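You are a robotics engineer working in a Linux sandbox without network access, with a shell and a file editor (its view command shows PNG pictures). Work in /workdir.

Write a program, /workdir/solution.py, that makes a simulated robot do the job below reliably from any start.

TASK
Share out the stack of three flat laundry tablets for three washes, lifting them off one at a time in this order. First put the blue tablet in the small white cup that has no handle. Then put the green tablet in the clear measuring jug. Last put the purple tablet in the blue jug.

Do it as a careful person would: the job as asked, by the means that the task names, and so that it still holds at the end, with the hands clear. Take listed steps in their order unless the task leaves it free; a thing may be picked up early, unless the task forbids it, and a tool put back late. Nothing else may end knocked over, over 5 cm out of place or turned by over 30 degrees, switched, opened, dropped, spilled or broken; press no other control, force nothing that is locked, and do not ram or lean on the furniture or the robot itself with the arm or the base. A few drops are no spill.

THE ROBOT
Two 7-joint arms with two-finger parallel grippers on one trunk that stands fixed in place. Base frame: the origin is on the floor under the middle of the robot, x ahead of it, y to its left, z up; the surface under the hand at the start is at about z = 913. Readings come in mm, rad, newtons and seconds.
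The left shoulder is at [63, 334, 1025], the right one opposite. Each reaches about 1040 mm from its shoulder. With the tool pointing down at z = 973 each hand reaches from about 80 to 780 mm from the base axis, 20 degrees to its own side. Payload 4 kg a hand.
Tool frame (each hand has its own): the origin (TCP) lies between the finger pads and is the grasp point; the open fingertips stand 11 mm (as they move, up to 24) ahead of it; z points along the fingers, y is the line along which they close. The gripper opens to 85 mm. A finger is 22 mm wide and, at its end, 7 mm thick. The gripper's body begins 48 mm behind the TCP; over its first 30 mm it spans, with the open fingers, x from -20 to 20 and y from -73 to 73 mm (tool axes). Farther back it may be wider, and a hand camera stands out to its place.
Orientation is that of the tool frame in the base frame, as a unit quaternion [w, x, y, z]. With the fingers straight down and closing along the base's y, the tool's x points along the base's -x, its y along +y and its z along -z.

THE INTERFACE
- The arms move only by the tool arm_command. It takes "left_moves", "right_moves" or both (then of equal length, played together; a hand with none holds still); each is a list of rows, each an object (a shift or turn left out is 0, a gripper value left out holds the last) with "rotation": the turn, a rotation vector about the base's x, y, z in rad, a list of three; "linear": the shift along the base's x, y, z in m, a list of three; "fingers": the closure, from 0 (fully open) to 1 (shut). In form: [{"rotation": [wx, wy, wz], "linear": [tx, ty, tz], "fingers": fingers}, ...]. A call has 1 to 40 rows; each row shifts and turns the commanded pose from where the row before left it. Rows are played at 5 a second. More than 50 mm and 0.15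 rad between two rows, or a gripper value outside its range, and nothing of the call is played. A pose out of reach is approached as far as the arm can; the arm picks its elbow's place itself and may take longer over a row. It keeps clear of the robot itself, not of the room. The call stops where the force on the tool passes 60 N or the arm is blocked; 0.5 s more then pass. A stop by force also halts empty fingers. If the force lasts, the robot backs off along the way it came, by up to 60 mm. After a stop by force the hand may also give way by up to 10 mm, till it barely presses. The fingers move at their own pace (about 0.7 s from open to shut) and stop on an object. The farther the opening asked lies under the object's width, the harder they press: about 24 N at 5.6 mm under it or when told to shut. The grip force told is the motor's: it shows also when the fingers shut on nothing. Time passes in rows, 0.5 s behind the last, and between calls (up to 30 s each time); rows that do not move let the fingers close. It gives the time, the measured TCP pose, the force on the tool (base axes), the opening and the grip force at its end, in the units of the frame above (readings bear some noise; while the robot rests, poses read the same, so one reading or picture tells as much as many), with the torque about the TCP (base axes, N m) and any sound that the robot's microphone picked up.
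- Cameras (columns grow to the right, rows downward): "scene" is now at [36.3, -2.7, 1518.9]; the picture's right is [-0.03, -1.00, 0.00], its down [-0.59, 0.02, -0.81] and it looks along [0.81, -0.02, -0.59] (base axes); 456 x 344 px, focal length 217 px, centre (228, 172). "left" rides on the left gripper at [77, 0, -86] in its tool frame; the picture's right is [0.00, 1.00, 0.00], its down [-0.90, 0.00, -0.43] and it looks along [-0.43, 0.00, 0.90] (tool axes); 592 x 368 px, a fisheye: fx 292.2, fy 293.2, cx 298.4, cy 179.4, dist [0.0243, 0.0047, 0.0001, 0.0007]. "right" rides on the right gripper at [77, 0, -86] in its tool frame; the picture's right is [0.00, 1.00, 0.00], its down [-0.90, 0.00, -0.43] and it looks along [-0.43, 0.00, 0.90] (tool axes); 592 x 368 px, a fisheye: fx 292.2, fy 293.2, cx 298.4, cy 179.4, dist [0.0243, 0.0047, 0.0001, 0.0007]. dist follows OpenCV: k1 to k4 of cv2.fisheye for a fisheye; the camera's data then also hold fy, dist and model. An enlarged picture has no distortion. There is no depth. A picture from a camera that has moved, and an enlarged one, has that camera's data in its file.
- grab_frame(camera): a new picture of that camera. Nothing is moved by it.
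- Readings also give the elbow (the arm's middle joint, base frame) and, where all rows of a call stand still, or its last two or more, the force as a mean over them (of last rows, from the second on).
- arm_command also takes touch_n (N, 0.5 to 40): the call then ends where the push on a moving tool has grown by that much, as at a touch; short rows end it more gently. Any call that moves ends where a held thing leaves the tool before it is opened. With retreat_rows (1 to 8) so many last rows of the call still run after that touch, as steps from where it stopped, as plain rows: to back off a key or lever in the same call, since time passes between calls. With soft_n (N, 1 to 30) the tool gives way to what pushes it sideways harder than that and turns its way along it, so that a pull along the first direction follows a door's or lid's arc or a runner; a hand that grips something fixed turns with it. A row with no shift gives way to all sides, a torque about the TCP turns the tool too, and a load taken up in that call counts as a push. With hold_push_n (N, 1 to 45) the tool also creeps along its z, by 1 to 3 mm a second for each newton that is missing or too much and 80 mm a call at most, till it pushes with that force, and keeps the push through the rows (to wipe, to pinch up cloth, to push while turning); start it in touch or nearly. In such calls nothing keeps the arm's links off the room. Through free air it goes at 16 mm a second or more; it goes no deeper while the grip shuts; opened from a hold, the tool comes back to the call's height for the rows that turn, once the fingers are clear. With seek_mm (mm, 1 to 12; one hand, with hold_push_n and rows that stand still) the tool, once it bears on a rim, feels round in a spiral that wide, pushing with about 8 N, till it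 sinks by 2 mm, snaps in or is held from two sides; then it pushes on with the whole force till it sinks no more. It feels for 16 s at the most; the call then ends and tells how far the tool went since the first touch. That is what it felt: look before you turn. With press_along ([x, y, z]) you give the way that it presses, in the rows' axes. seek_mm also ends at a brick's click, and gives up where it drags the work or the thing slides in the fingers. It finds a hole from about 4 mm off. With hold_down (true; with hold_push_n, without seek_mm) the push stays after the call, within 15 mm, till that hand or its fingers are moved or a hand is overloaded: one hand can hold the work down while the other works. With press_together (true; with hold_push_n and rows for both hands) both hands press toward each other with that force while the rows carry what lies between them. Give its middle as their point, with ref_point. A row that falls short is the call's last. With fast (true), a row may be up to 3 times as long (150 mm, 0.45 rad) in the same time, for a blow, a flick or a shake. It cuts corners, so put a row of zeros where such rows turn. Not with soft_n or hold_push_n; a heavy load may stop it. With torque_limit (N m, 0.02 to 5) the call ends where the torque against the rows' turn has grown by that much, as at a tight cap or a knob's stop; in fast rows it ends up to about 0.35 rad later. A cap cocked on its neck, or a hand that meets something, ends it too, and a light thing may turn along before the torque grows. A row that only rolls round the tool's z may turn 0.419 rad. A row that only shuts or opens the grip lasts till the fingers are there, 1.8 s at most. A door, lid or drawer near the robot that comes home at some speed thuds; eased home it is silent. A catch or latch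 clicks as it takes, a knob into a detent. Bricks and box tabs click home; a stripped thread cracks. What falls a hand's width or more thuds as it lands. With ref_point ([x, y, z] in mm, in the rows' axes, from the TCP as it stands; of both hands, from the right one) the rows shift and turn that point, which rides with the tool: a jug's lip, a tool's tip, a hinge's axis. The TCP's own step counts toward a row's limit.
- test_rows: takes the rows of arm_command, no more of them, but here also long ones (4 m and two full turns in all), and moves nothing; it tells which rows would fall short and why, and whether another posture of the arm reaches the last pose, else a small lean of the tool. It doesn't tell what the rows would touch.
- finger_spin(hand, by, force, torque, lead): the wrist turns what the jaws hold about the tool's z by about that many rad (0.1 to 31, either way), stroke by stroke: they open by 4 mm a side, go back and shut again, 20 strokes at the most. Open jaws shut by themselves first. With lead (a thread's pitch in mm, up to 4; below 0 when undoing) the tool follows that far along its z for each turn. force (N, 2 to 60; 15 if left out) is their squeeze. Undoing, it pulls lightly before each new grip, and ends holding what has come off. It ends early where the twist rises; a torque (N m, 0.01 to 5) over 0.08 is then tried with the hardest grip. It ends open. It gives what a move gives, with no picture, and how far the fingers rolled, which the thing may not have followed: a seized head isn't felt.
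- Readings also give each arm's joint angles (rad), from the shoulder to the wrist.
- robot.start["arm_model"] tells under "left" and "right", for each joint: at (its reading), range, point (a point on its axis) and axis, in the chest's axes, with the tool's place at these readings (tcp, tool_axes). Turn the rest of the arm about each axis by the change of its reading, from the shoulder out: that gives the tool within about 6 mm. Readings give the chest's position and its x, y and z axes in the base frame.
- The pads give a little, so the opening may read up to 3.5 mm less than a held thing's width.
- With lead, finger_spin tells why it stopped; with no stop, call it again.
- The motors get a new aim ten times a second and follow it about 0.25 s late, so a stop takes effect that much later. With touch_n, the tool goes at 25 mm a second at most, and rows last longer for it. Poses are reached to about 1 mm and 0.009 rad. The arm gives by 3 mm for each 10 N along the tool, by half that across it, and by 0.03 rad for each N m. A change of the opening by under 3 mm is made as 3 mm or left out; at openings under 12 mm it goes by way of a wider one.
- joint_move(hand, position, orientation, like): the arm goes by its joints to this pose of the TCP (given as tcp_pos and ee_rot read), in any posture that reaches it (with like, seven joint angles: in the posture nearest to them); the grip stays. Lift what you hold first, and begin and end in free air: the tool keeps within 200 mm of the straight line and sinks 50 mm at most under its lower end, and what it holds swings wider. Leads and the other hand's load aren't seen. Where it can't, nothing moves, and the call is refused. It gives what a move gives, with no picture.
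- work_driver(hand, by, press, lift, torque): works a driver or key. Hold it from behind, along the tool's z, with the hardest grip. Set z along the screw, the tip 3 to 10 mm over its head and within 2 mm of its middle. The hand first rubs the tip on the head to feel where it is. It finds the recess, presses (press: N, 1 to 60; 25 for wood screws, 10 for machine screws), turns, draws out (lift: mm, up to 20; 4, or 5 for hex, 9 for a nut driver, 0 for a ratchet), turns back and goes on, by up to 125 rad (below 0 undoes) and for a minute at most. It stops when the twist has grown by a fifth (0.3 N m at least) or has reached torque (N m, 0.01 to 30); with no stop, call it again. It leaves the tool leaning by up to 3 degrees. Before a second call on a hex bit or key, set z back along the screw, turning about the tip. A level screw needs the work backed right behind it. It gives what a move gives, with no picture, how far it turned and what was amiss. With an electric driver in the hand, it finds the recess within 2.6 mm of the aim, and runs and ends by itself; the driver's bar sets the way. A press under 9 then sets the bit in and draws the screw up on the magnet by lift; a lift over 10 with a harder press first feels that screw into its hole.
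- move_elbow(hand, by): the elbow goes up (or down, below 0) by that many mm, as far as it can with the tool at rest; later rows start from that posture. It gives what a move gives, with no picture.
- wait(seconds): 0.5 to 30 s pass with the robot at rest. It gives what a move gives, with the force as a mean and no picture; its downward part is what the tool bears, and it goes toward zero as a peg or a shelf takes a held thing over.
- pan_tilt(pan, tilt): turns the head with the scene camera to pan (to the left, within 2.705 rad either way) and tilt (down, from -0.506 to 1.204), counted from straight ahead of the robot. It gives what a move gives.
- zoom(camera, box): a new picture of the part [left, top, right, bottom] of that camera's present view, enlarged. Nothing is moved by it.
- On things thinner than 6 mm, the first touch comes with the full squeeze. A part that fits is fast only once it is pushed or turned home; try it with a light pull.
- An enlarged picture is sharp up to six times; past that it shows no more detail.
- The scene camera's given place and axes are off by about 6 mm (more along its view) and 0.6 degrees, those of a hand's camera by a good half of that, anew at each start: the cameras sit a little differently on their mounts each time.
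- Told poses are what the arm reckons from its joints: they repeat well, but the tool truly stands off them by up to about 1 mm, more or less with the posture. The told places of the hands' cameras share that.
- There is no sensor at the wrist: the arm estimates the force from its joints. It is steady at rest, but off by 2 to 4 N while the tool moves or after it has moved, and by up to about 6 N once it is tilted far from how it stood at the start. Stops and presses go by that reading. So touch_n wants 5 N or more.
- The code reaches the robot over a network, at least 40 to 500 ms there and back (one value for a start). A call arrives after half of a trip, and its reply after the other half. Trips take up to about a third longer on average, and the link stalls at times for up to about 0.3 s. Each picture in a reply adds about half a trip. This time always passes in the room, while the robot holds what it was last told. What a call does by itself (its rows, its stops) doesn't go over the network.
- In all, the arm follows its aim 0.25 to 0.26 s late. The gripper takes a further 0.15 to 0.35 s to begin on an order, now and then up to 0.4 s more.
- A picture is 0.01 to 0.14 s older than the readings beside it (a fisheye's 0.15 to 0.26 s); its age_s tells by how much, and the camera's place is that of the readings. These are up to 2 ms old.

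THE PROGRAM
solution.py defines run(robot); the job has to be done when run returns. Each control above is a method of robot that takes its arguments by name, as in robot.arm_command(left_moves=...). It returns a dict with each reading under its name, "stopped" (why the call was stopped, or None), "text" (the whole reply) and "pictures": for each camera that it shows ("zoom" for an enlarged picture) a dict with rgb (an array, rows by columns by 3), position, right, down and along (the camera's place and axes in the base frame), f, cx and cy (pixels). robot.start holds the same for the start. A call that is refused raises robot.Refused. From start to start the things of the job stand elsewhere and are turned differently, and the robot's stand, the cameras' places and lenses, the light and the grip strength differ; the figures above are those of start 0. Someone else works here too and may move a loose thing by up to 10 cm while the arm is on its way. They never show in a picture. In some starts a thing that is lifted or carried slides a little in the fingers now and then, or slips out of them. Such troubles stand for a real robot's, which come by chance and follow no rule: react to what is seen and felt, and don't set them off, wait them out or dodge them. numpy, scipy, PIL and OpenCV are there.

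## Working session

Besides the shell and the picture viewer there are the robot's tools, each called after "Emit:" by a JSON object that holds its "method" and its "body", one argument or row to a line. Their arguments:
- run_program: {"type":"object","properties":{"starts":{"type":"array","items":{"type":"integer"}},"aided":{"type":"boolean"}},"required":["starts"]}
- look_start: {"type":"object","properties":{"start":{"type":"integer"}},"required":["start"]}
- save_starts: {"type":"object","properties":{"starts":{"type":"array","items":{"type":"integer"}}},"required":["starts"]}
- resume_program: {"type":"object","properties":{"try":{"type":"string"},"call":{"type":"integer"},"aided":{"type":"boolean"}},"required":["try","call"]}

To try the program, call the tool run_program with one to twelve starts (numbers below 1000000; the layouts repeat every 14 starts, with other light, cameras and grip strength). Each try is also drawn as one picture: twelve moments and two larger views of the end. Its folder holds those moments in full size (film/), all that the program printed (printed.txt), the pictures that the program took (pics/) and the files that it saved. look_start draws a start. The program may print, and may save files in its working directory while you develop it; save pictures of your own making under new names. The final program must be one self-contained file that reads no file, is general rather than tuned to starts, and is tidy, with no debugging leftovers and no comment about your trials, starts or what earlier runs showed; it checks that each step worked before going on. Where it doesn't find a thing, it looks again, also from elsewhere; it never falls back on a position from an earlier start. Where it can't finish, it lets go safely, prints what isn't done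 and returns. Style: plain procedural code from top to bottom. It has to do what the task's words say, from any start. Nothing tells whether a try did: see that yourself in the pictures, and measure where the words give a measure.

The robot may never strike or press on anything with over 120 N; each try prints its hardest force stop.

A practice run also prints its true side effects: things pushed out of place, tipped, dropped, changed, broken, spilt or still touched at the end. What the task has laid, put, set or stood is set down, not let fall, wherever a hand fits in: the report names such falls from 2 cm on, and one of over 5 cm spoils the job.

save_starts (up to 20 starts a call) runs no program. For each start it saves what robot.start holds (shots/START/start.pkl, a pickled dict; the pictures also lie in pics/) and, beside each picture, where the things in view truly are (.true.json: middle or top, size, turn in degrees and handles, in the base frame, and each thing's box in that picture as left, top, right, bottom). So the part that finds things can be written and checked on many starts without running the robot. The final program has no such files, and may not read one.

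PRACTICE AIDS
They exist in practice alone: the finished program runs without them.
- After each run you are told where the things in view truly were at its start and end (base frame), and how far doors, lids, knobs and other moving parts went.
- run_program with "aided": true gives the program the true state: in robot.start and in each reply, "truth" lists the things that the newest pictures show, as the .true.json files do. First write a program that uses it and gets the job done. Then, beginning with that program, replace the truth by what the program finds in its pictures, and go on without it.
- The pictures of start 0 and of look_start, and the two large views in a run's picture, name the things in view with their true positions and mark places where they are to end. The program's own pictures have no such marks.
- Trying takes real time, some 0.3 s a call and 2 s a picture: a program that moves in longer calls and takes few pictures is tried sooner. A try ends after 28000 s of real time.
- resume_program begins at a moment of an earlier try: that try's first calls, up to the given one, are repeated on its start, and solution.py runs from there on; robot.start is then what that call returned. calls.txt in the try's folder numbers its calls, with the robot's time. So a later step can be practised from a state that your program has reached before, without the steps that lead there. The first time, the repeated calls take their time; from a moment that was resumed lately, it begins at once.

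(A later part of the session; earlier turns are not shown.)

View /workdir/view/sc0.png

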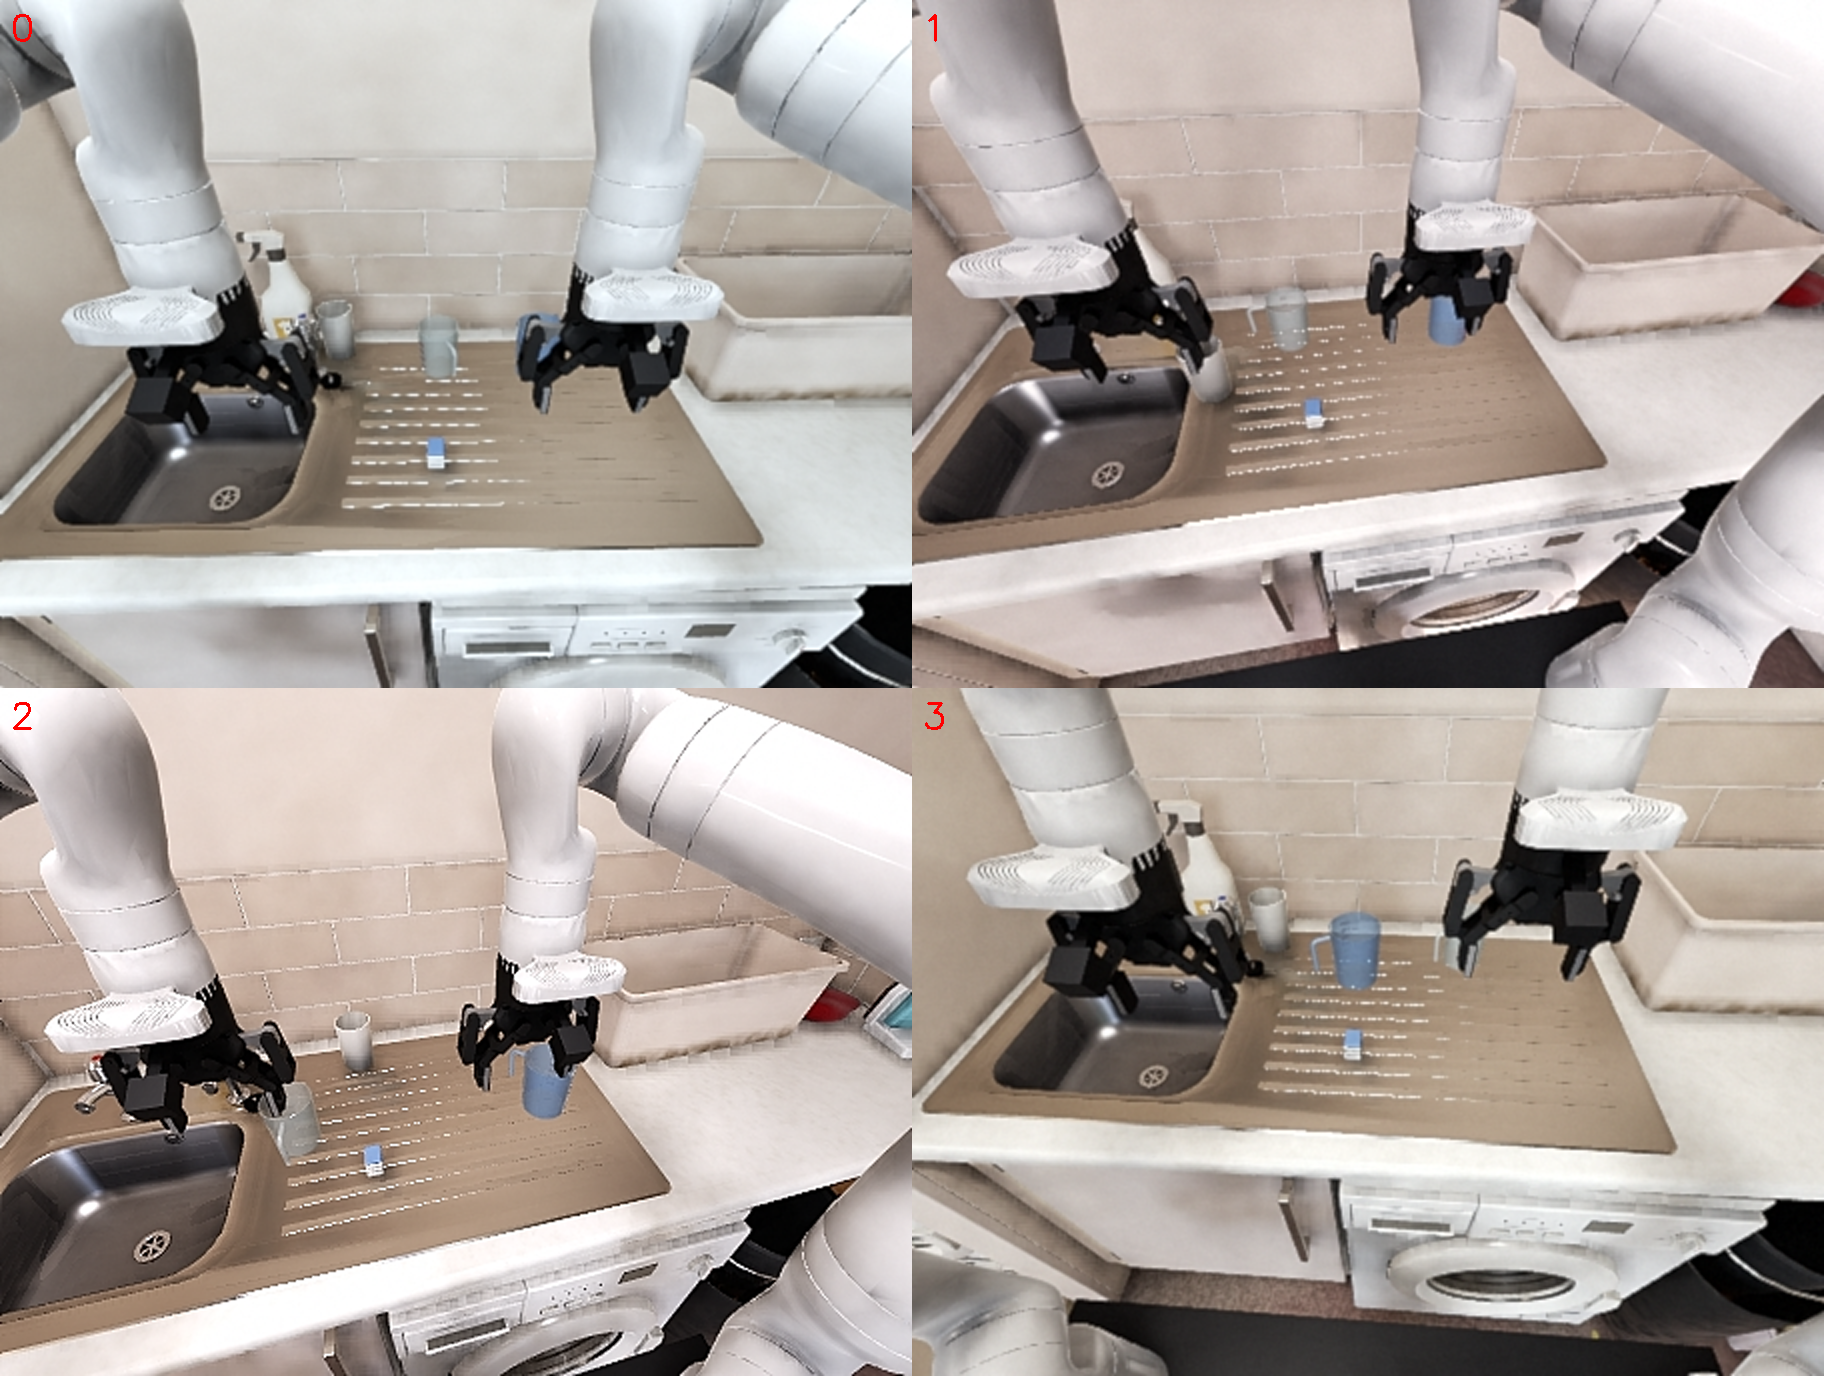

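View /workdir/view/sc1.png

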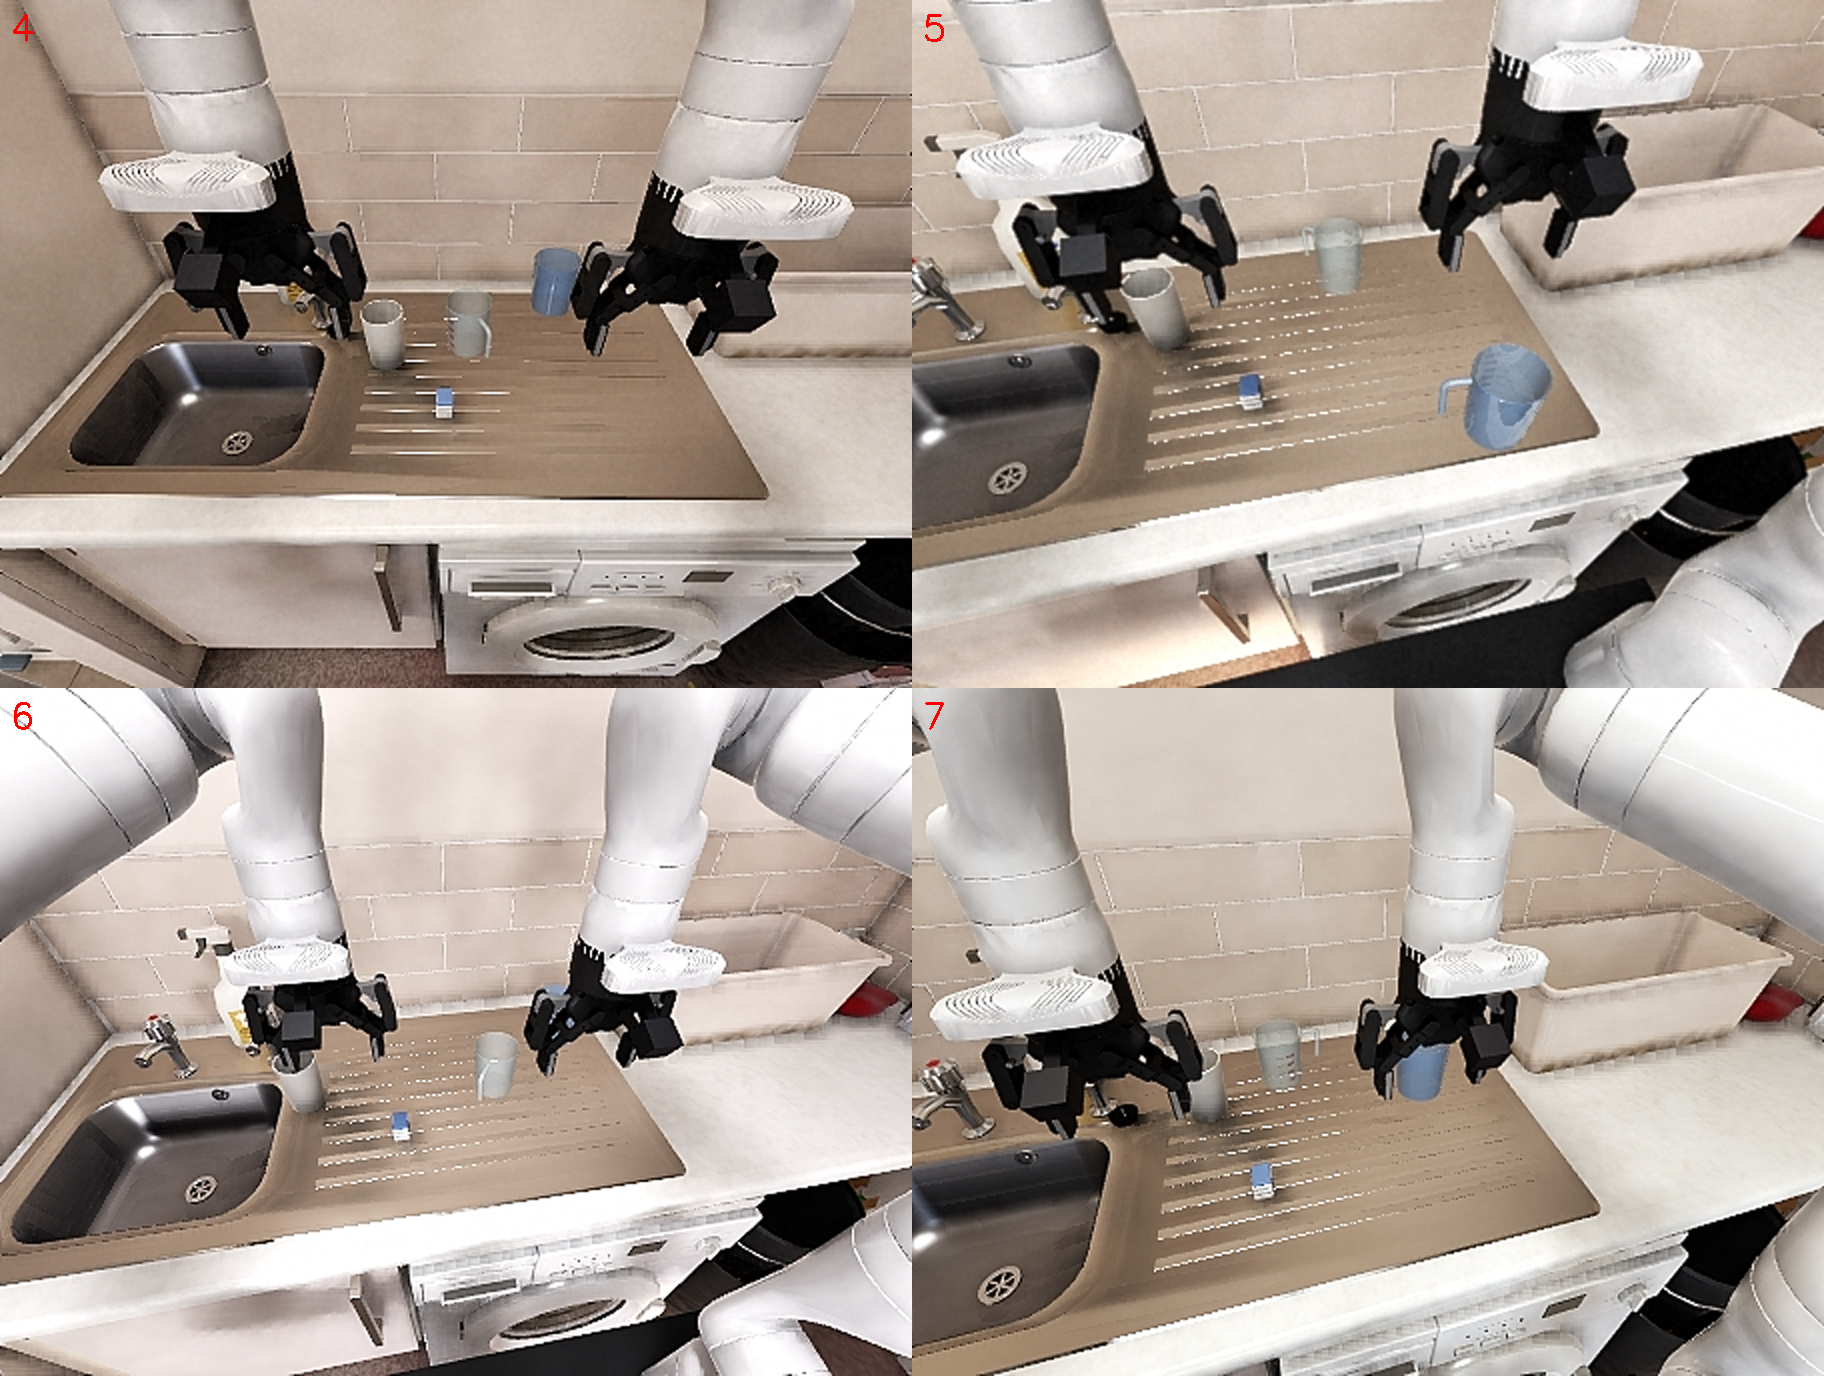

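View /workdir/view/sc2.png

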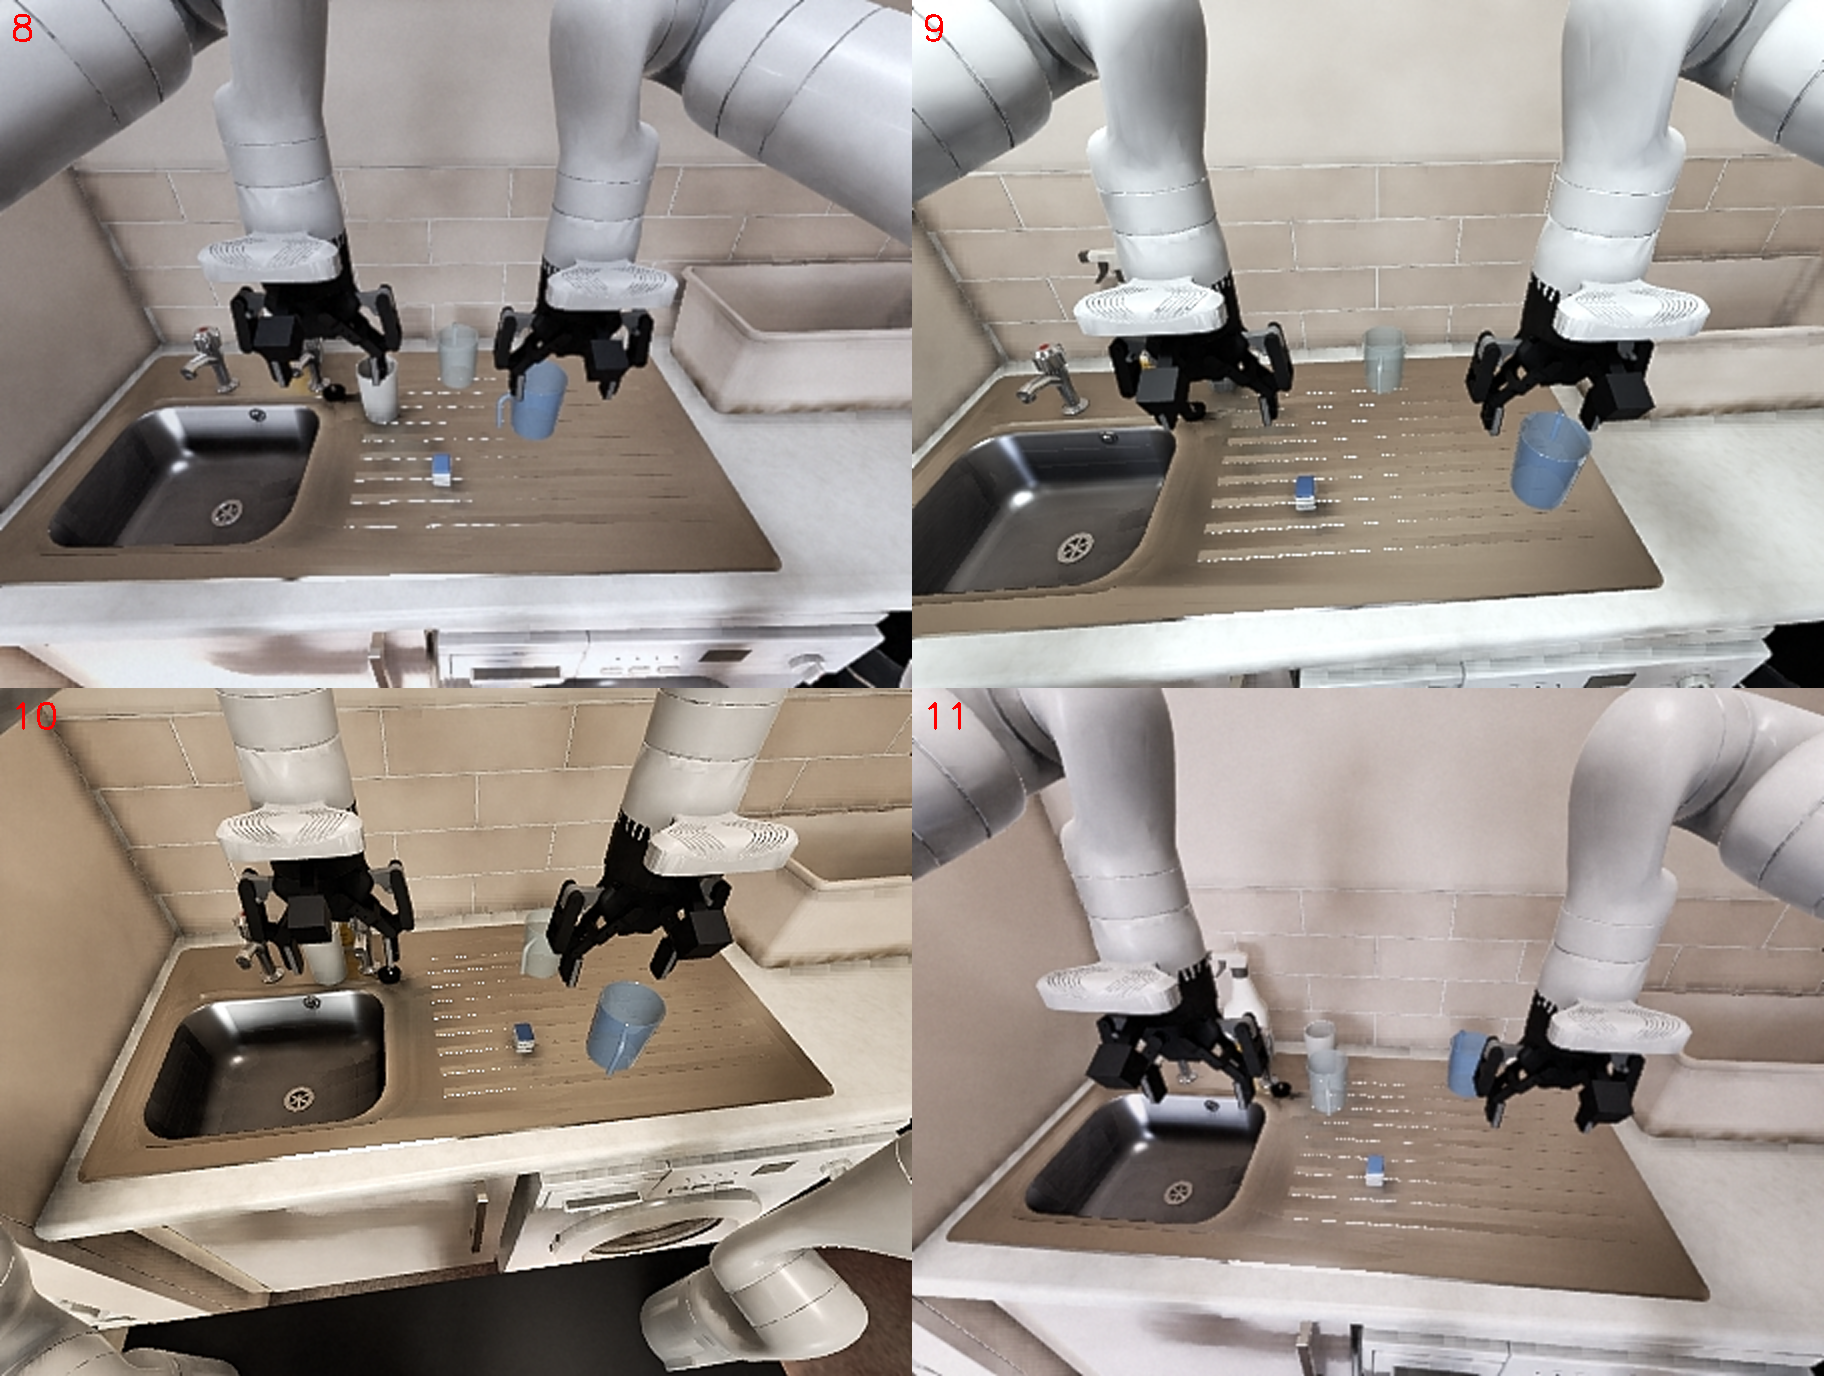

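View /workdir/view/sc3.png

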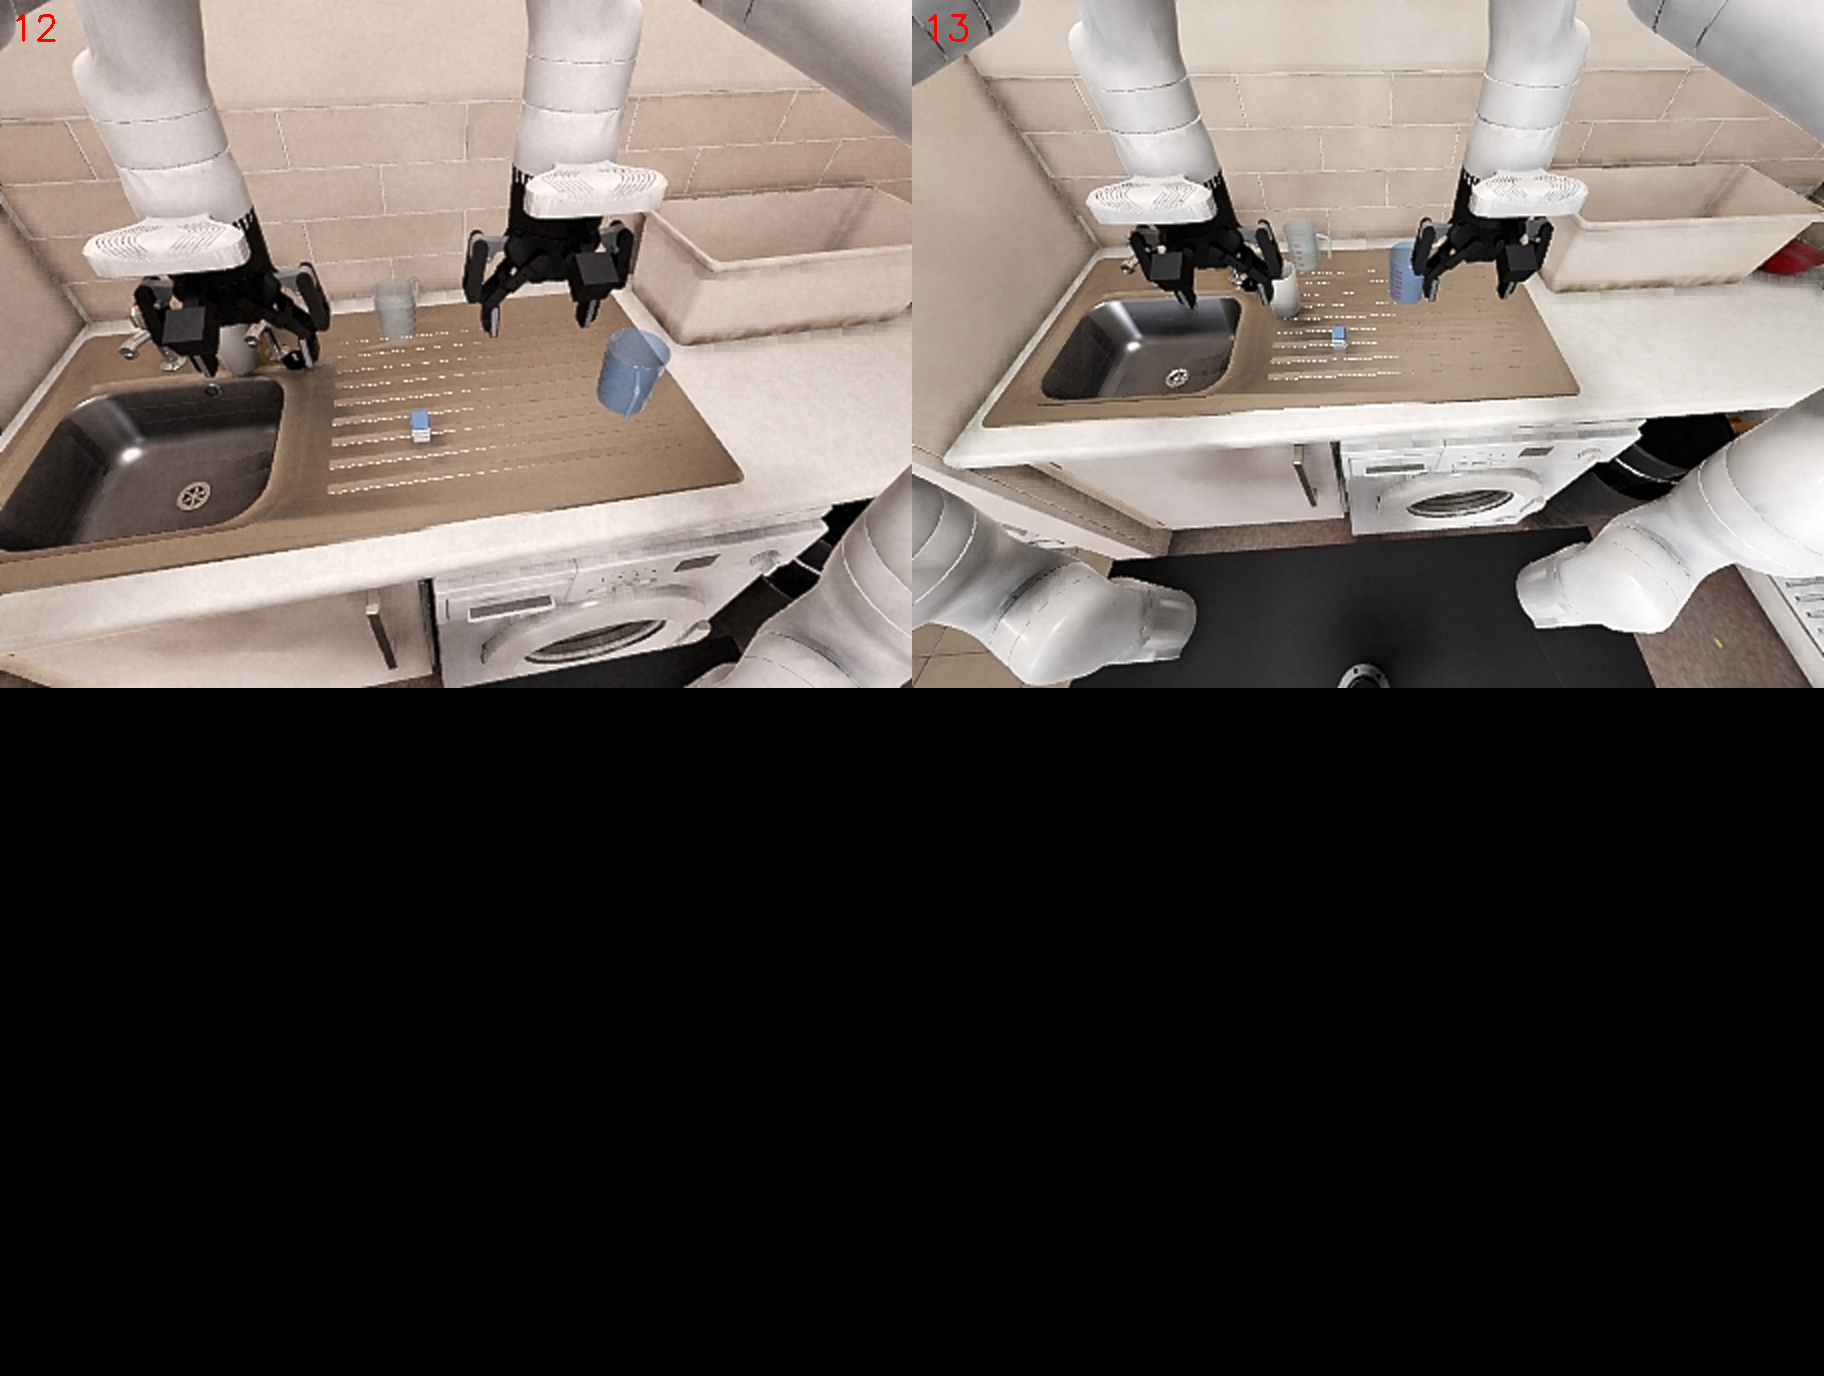

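```bash
cd /workdir; mkdir -p dev; cat > dev/base.py <<'EOF'
import numpy as np, pickle, json
from scipy.spatial.transform import Rotation as Rot
S={}
def quat2R(q): return Rot.from_quat([q[1],q[2],q[3],q[0]]).as_matrix()
def R2quat(R):
    q=Rot.from_matrix(R).as_quat(); return [float(q[3]),float(q[0]),float(q[1]),float(q[2])]
def pose(h): return np.array(S['r'][h+'_tcp_pos'],float), quat2R(S['r'][h+'_ee_rot'])
DOWN=np.diag([-1.,1,-1])
def Rz(a): return Rot.from_rotvec([0,0,a]).as_matrix()
def rows_to(p0,R0,p,R,step=45,rstep=0.14,fingers=None,n=None):
    d=np.array(p,float)-p0; w=Rot.from_matrix(R@R0.T).as_rotvec()
    n=n or int(max(1,np.ceil(np.linalg.norm(d)/step),np.ceil(np.linalg.norm(w)/rstep)))
    row={'linear':(d/n/1000).tolist(),'rotation':(w/n).tolist()}
    if fingers is not None: row['fingers']=fingers
    return [dict(row) for _ in range(n)]
def cmd(robot,h,rows,**kw):
    for i in range(0,len(rows),40):
        r=robot.arm_command(**{h+'_moves':rows[i:i+40]},**kw); S['r']=r
        if r['stopped']: print('STOP',r['stopped']); break
    return r
def move(robot,h,p,R=None,step=45,fingers=None,**kw):
    p0,R0=pose(h)
    if R is None: R=R0
    r=cmd(robot,h,rows_to(p0,R0,p,R,step=step,fingers=fingers),**kw)
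    p1,R1=pose(h)
    print('move',h,np.round(p,1),'->',p1,'rot err %.3f'%np.linalg.norm(Rot.from_matrix(R@R1.T).as_rotvec()),'F',r[h+'_force'],'gap',r[h+'_finger_gap'],'t',r['clock'],list(r.get('pictures',{})))
    return r
def grip(robot,h,f,n=1):
    r=cmd(robot,h,[{'fingers':f}]*n)
    print('grip',f,r[h+'_finger_gap'],r[h+'_gripper_force'],r['clock'])
    return r
def things(r):
    t=r['truth']
    return t['things'] if isinstance(t,dict) else t
EOF
cat > dev/e1.py <<'EOF'
def run(robot):
    S['r']=robot.start
    T=things(robot.start); print(T)
    tab=[t for t in T if t['name']=='laundry tablet']
    c=np.array(tab[0]['centre'])
    ves={}
    for t in T:
        if t['name'] in('dosing cup','measuring jug','catch jug'):
            a=np.radians(t['yaw']); o=0 if t['name']=='dosing cup' else 20
            ves[t['name']]=(np.array(t['centre'][:2])-o*np.array([np.cos(a),np.sin(a)]),t['foot_top_z'][1])
    print(ves)
    for f in (0.2,0.4,0.5,0.6,0.8,1.0,0.3): grip(robot,'left',f)
    print(S['r']['text'])
    for k,(h,name) in enumerate((('left','dosing cup'),('left','measuring jug'),('right','catch jug'))):
        ztop=946-11*k
        move(robot,h,[c[0],c[1],1080],DOWN,fingers=0.35)
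        robot.grab_frame(camera=h)
        move(robot,h,[c[0],c[1],1000],DOWN)
        robot.grab_frame(camera=h)
        move(robot,h,[c[0],c[1],ztop-8+23.7],DOWN,step=15)
        grip(robot,h,0.72,2)
        robot.grab_frame(camera=h)
        move(robot,h,[c[0],c[1],1090],DOWN,step=25)
        v,zr=ves[name]
        R=DOWN
        if name=='measuring jug':
            d=v-np.array([63,334]); a=np.arctan2(d[1],d[0])
            R=Rz(a)@Rot.from_rotvec([0,-np.radians(25),0]).as_matrix()@DOWN
        tip=np.array([v[0],v[1],zr+30]); 
        move(robot,h,tip-20*R[:,2],R)
        robot.grab_frame(camera=h)
        tip[2]=zr-30
        move(robot,h,tip-20*R[:,2],R,step=15)
        robot.grab_frame(camera=h)
        robot.zoom(camera='scene',box=[150,140,310,260])
        r=grip(robot,h,0.58,2); print(r['text'][-300:])
        tip[2]=zr+70
        move(robot,h,tip-20*R[:,2],R,step=25)
        r=robot.grab_frame(camera=h); print(r['truth'])
        if k==1: move(robot,h,[350,300,1200],DOWN)
    move(robot,h,[350,-300,1200],DOWN)
    robot.zoom(camera='scene',box=[150,140,310,260])
EOF
cat dev/base.py dev/e1.py > solution.py
```

```text
(no output)
```

Emit:
{"method": "run_program", "body": {
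  "starts": [8],
  "aided": true
}}

```text
start 8: the program ran to its end; ended at 67 s after 58 calls; force stops 0; side effects: none; picture: runs/002_start8/film.png
truly, at the start (base frame, mm): laundry tablet middle [480.0, 20.0, 940.0], turned 180.0 degrees; dosing cup middle [637.0, 140.0, 972.0], turned 135.0 degrees; laundry tablet middle [480.0, 20.0, 929.0], turned 180.0 degrees; measuring jug middle [762.0, -11.0, 968.0], turned 4.0 degrees; laundry tablet middle [480.0, 20.0, 918.0], turned 180.0 degrees; catch jug middle [590.0, -138.0, 973.0], turned 118.0 degrees
truly, at the end (base frame, mm): dosing cup middle [637.0, 140.0, 972.0], turned 135.0 degrees; laundry tablet middle [756.0, -20.0, 932.0], turned 89.0 degrees; measuring jug middle [762.0, -10.0, 968.0], turned 4.0 degrees; laundry tablet middle [552.0, 44.0, 918.0], turned 179.0 degrees; catch jug middle [590.0, -138.0, 973.0], turned 118.0 degrees; cold tap handle middle [724.0, 290.0, 1038.0], turned to 0.0 degrees (shut 0.0, open 180.0); sink plug middle [688.0, 248.0, 925.0], turned -150.0 degrees; hot tap handle middle [724.0, 488.0, 1038.0], turned to 0.0 degrees (shut 0.0, open 180.0)
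truly, parts that move: cold tap handle turns from 0 (shut) to 180 (open) degrees: 0 at the start, 0 to 0 on the way, 0 at the end; detergent drawer slides from 0 (shut) to 150 (open) mm: 0 at the start, 0 to 0 on the way, 0 at the end; washer spin speed button slides from 0 (shut) to 3 (open) mm: -0 at the start, -0 to -0 on the way, -0 at the end; washer extra rinse button slides from 0 (shut) to 3 (open) mm: -0 at the start, -0 to -0 on the way, -0 at the end; hot tap handle turns from 0 (shut) to 180 (open) degrees: 0 at the start, 0 to 0 on the way, 0 at the end; stain remover trigger turns from 0 (shut) to 24 (open) degrees: -0 at the start, -0 to -0 on the way, -0 at the end
480.   20.  939.7] -> [478.9  19.6 939. ] rot err 0.002 F [1.1, -2.0, 0.2] gap 55.2 t 53.3 []
grip 0.72 24.4 0.1 54.9
move right [ 480.   20. 1090.] -> [ 480.6   20.1 1089.4] rot err 0.003 F [1.3, -2.0, -1.2] gap 24.1 t 57.1 []
move right [ 599.4 -155.7 1083. ] -> [ 599.2 -155.8 1083.3] rot err 0.007 F [1.3, -0.6, -0.3] gap 24.1 t 58.7 []
move right [ 599.4 -155.7 1023. ] -> [ 599.8 -155.2 1022.6] rot err 0.003 F [1.4, -0.3, 1.2] gap 24.1 t 60.5 []
grip 0.58 36.0 0.1 62.3
t_joint angles: [0.297, 0.649, -0.028, 1.009, 0.016, 1.484, 2.822]
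right_elbow: [304.8, -261.1, 1360.2]
right joints allow a turn about the tool's z of: [6.283, -0.349]
chest position: [0.1, -0.2, 1024.8]
chest axes: [[1.0, 0.0, 0.0], [0.0, 1.0, 0.0], [0.0, 0.0, 1.0]]
head pan, tilt: [-0.012, 0.623]
move right [ 599.4 -155.7 1123. ] -> [ 598.8 -155.7 1122.7] rot err 0.004 F [0.5, -1.4, -1.1] gap 36.0 t 63.9 []
[{'name': 'laundry tablet', 'centre': [641.0, 136.0, 922.0], 'size': [40.0, 30.0, 11.0], 'yaw': -175.0, 'tilt': 0, 'foot_top_z': [917.0, 928.0]}, {'name': 'dosing cup', 'centre': [637.0, 140.0, 972.0], 'size': [76.0, 74.0, 118.0], 'yaw': 135.0, 'tilt': 0, 'foot_top_z': [913.0, 1031.0]}, {'name': 'laundry tablet', 'centre': [756.0, -20.0, 932.0], 'size': [40.0, 30.0, 11.0], 'yaw': 89.0, 'tilt': 90, 'foot_top_z': [917.0, 947.0]}, {'name': 'measuring jug', 'centre': [762.0, -10.0, 968.0], 'size': [130.0, 88.0, 110.0], 'yaw': 4.0, 'tilt': 0, 'foot_top_z': [913.0, 1023.0], 'handles': [[819.0, -6.0, 977.0]]}, {'name': 'laundry tablet', 'centre': [552.0, 44.0, 918.0], 'size': [40.0, 30.0, 11.0], 'yaw': 179.0, 'tilt': 0, 'foot_top_z': [913.0, 924.0]}, {'name': 'catch jug', 'centre': [590.0, -138.0, 973.0], 'size': [140.0, 98.0, 120.0], 'yaw': 118.0, 'tilt': 0, 'foot_top_z': [913.0, 1033.0], 'handles': [[561.0, -83.0, 983.0]]}, {'name': 'cold tap handle', 'centre': [724.0, 290.0, 1038.0], 'handles': [[724.0, 290.0, 1040.0]], 'moves': 'turns', 'axis': [0.0, 0.0, 1.0], 'pivot': [724.0, 290.0, 1033.0], 'now': 0.0, 'shut_open': [0.0, 180.0]}, {'name': 'sink plug', 'centre': [688.0, 248.0, 925.0], 'size': [48.0, 48.0, 23.0], 'yaw': -150.0, 'tilt': 0, 'foot_top_z': [913.0, 936.0]}, {'name': 'hot tap handle', 'centre': [724.0, 488.0, 1038.0], 'handles': [[724.0, 488.0, 1040.0]], 'moves': 'turns', 'axis': [0.0, 0.0, 1.0], 'pivot': [724.0, 488.0, 1033.0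], 'now': 0.0, 'shut_open': [0.0, 180.0]}]
move right [ 350 -300 1200] -> [ 351.3 -299.3 1199.9] rot err 0.004 F [1.0, -0.9, -0.2] gap 36.0 t 66.8 []
```

```bash
cd /workdir; ls runs/002_start8 runs/002_start8/*/; cut -c1-220 runs/002_start8/printed.txt; head -20 runs/002_start8/calls.txt | cut -c1-200
```

```text
runs/002_start8:
calls.txt
film
film.png
pics
printed.txt
solution.py

runs/002_start8/film/:
00_0s.png
01_6s.png
02_12s.png
03_17s.png
04_24s.png
05_30s.png
06_43s.png
07_50s.png
08_55s.png
09_60s.png
10_67s.png
11_67s.png

runs/002_start8/pics/:
000_left.json
000_left.png
000_right.json
000_right.png
000_scene.json
000_scene.png
010_left.json
010_left.png
013_left.json
013_left.png
016_left.json
016_left.png
020_left.json
020_left.png
022_left.json
022_left.png
023_zoom.json
023_zoom.png
027_left.json
027_left.png
029_left.json
029_left.png
031_left.json
031_left.png
035_left.json
035_left.png
039_left.json
039_left.png
041_left.json
041_left.png
042_zoom.json
042_zoom.png
046_left.json
046_left.png
050_right.json
050_right.png
052_right.json
052_right.png
056_right.json
056_right.png
059_right.json
059_right.png
062_right.json
062_right.png
063_zoom.json
063_zoom.png
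066_right.json
066_right.png
069_zoom.json
069_zoom.png
[{'name': 'laundry tablet', 'centre': [480.0, 20.0, 940.0], 'size': [40.0, 30.0, 11.0], 'yaw': 180.0, 'tilt': 0, 'foot_top_z': [935.0, 946.0]}, {'name': 'dosing cup', 'centre': [637.0, 140.0, 972.0], 'size': [76.0, 74.0,
{'dosing cup': (array([637., 140.]), 1031.0), 'measuring jug': (array([742.04871899, -12.39512947]), 1023.0), 'catch jug': (array([ 599.38943126, -155.65895186]), 1033.0)}
grip 0.2 68.4 0.0 1.2
grip 0.4 51.2 0.1 2.4
grip 0.5 42.4 0.2 3.4
grip 0.6 34.5 0.0 4.6
grip 0.8 17.2 0.1 5.8
grip 1.0 0.0 22.7 7.2
grip 0.3 59.1 0.1 8.6
clock: 8.6
left_tcp_pos: [355.4, 122.9, 1250.6]
left_ee_rot: [0.0, 0.0, 1.0, 0.0]
left_force: [0.0, 0.0, 0.0]
left_mean force: [0.03, 0.04, 0.01]
left_wrist_torque: [0.02, 0.0, 0.0]
left_finger_gap: 59.1
left_gripper_force: 0.1
left_joint angles: [0.593, 0.169, -0.019, 1.009, 0.003, 1.965, 2.531]
left_elbow: [122.0, 295.1, 1440.1]
right_tcp_pos: [358.4, -115.4, 1223.8]
right_ee_rot: [0.0, 0.001, 1.0, 0.0]
right_force: [0.2, 0.0, -0.1]
right_mean force: [0.1, -0.12, 0.0]
right_wrist_torque: [-0.01, -0.01, 0.04]
right_finger_gap: 85.2
right_gripper_force: 0.0
right_joint angles: [0.604, 0.162, -0.021, 1.108, 0.005, 1.871, 2.517]
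right_elbow: [118.9, -295.9, 1440.1]
left joints allow a turn about the tool's z of: [0.524, -5.76]
chest position: [0.1, -0.2, 1024.8]
chest axes: [[1.0, 0.0, 0.0], [0.0, 1.0, 0.0], [0.0, 0.0, 1.0]]
head pan, tilt: [-0.012, 0.623]
move left [ 480.   20. 1080.] -> [ 480.6   18.9 1080.5] rot err 0.003 F [0.9, -0.9, -0.5] gap 55.2 t 10.4 []
move left [ 480.   20. 1000.] -> [480.1  20.7 999.3] rot err 0.002 F [-1.0, -0.7, -0.2] gap 55.2 t 11.6 []
move left [480.   20.  961.7] -> [480.1  20.2 962.1] rot err 0.003 F [-0.9, -0.4, -0.3] gap 55.2 t 13.0 []
grip 0.72 30.0 30.7 15.1
move left [ 480.   20. 1090.] -> [ 480.    20.9 1090. ] rot err 0.006 F [0.1, 0.5, -2.7] gap 30.0 t 17.1 []
move left [ 637.  140. 1081.] -> [ 636.8  139.5 1081.6] rot err 0.009 F [-0.6, -0.8, -1.3] gap 30.0 t 18.7 []
move left [ 637.  140. 1021.] -> [ 636.7  139.4 1021. ] rot err 0.006 F [-0.7, 0.1, -0.9] gap 30.0 t 20.5 []
grip 0.58 36.0 0.0 22.0
ht_joint angles: [0.604, 0.162, -0.021, 1.108, 0.005, 1.871, 2.517]
right_elbow: [119.1, -295.9, 1440.1]
left joints allow a turn about the tool's z of: [0.349, -6.283]
chest position: [0.1, -0.2, 1024.8]
chest axes: [[1.0, 0.0, 0.0], [0.0, 1.0, 0.0], [0.0, 0.0, 1.0]]
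head pan, tilt: [-0.012, 0.623]
move left [ 637.  140. 1121.] -> [ 637.3  140.7 1120.8] rot err 0.007 F [0.4, -0.1, -1.1] gap 36.0 t 23.8 []
[{'name': 'laundry tablet', 'centre': [641.0, 136.0, 922.0], 'size': [40.0, 30.0, 11.0], 'yaw': -175.0, 'tilt': 0, 'foot_top_z': [917.0, 928.0]}, {'name': 'dosing cup', 'centre': [637.0, 140.0, 972.0], 'size': [76.0, 74.
move left [ 480.   20. 1080.] -> [ 480.5   20.  1079.9] rot err 0.007 F [-0.5, -2.4, -1.4] gap 56.0 t 26.6 []
move left [ 480.   20. 1000.] -> [ 479.1   19.  1000.5] rot err 0.003 F [-0.1, -0.6, -0.1] gap 56.0 t 28.6 []
move left [480.   20.  950.7] -> [479.7  20.7 950.9] rot err 0.006 F [-0.3, 0.2, -0.7] gap 56.0 t 30.2 []
grip 0.72 30.0 30.9 32.3
move left [ 480.   20. 1090.] -> [ 480.3   19.7 1089.7] rot err 0.003 F [0.5, -0.1, -1.6] gap 30.0 t 34.4 []
move left [ 734.5   -8.6 1071.1] -> [ 733.4   -9.1 1071. ] rot err 0.007 F [-2.2, -1.9, -1.6] gap 30.0 t 37.2 []
move left [ 734.5   -8.6 1011.1] -> [ 736.1   -8.2 1010.3] rot err 0.004 F [-0.6, 0.3, -0.1] gap 30.0 t 39.5 []
grip 0.58 36.0 0.1 41.3
ht_joint angles: [0.604, 0.162, -0.021, 1.108, 0.005, 1.871, 2.517]
right_elbow: [119.1, -295.9, 1440.1]
left joints allow a turn about the tool's z of: [0.175, -6.283]
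chest position: [0.1, -0.2, 1024.8]
chest axes: [[1.0, 0.0, 0.0], [0.0, 1.0, 0.0], [0.0, 0.0, 1.0]]
head pan, tilt: [-0.012, 0.623]
move left [ 734.5   -8.6 1111.1] -> [ 734.2   -9.4 1109.5] rot err 0.005 F [-0.7, -0.2, -1.4] gap 36.0 t 43.0 []
[{'name': 'laundry tablet', 'centre': [641.0, 136.0, 922.0], 'size': [40.0, 30.0, 11.0], 'yaw': -175.0, 'tilt': 0, 'foot_top_z': [917.0, 928.0]}, {'name': 'dosing cup', 'centre': [637.0, 140.0, 972.0], 'size': [76.0, 74.
move left [ 350  300 1200] -> [ 351.   301.3 1200.8] rot err 0.006 F [-1.1, -0.7, -0.2] gap 36.0 t 47.0 []
move right [ 480.   20. 1080.] -> [ 480.6   19.7 1079.8] rot err 0.002 F [0.8, -0.6, -1.0] gap 55.2 t 49.6 []
move right [ 480.   20. 1000.] -> [ 480.3   21.1 1000.3] rot err 0.002 F [1.5, -1.9, -1.1] gap 55.2 t 51.5 []
move right [480.   20.  939.7] -> [478.9  19.6 939. ] rot err 0.002 F [1.1, -2.0, 0.2] gap 55.2 t 53.3 []
grip 0.72 24.4 0.1 54.9
move right [ 480.   20. 1090.] -> [ 480.6   20.1 1089.4] rot err 0.003 F [1.3, -2.0, -1.2] gap 24.1 t 57.1 []
move right [ 599.4 -155.7 1083. ] -> [ 599.2 -155.8 1083.3] rot err 0.007 F [1.3, -0.6, -0.3] gap 24.1 t 58.7 []
move right [ 599.4 -155.7 1023. ] -> [ 599.8 -155.2 1022.6] rot err 0.003 F [1.4, -0.3, 1.2] gap 24.1 t 60.5 []
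grip 0.58 36.0 0.1 62.3
t_joint angles: [0.297, 0.649, -0.028, 1.009, 0.016, 1.484, 2.822]
right_elbow: [304.8, -261.1, 1360.2]
right joints allow a turn about the tool's z of: [6.283, -0.349]
chest position: [0.1, -0.2, 1024.8]
chest axes: [[1.0, 0.0, 0.0], [0.0, 1.0, 0.0], [0.0, 0.0, 1.0]]
head pan, tilt: [-0.012, 0.623]
move right [ 599.4 -155.7 1123. ] -> [ 598.8 -155.7 1122.7] rot err 0.004 F [0.5, -1.4, -1.1] gap 36.0 t 63.9 []
[{'name': 'laundry tablet', 'centre': [641.0, 136.0, 922.0], 'size': [40.0, 30.0, 11.0], 'yaw': -175.0, 'tilt': 0, 'foot_top_z': [917.0, 928.0]}, {'name': 'dosing cup', 'centre': [637.0, 140.0, 972.0], 'size': [76.0, 74.
move right [ 350 -300 1200] -> [ 351.3 -299.3 1199.9] rot err 0.004 F [1.0, -0.9, -0.2] gap 36.0 t 66.8 []
1 1.2 s arm_command
2 2.4 s arm_command
3 3.4 s arm_command
4 4.6 s arm_command
5 5.8 s arm_command
6 7.2 s arm_command
7 8.6 s arm_command
8 10.4 s arm_command
9 10.6 s grab_frame
10 11.6 s arm_command
11 11.7 s grab_frame
12 13.0 s arm_command
13 15.1 s arm_command
14 15.2 s grab_frame
15 17.1 s arm_command
16 18.7 s arm_command
17 18.8 s grab_frame
18 20.5 s arm_command
19 20.6 s grab_frame
20 20.8 s zoom
```

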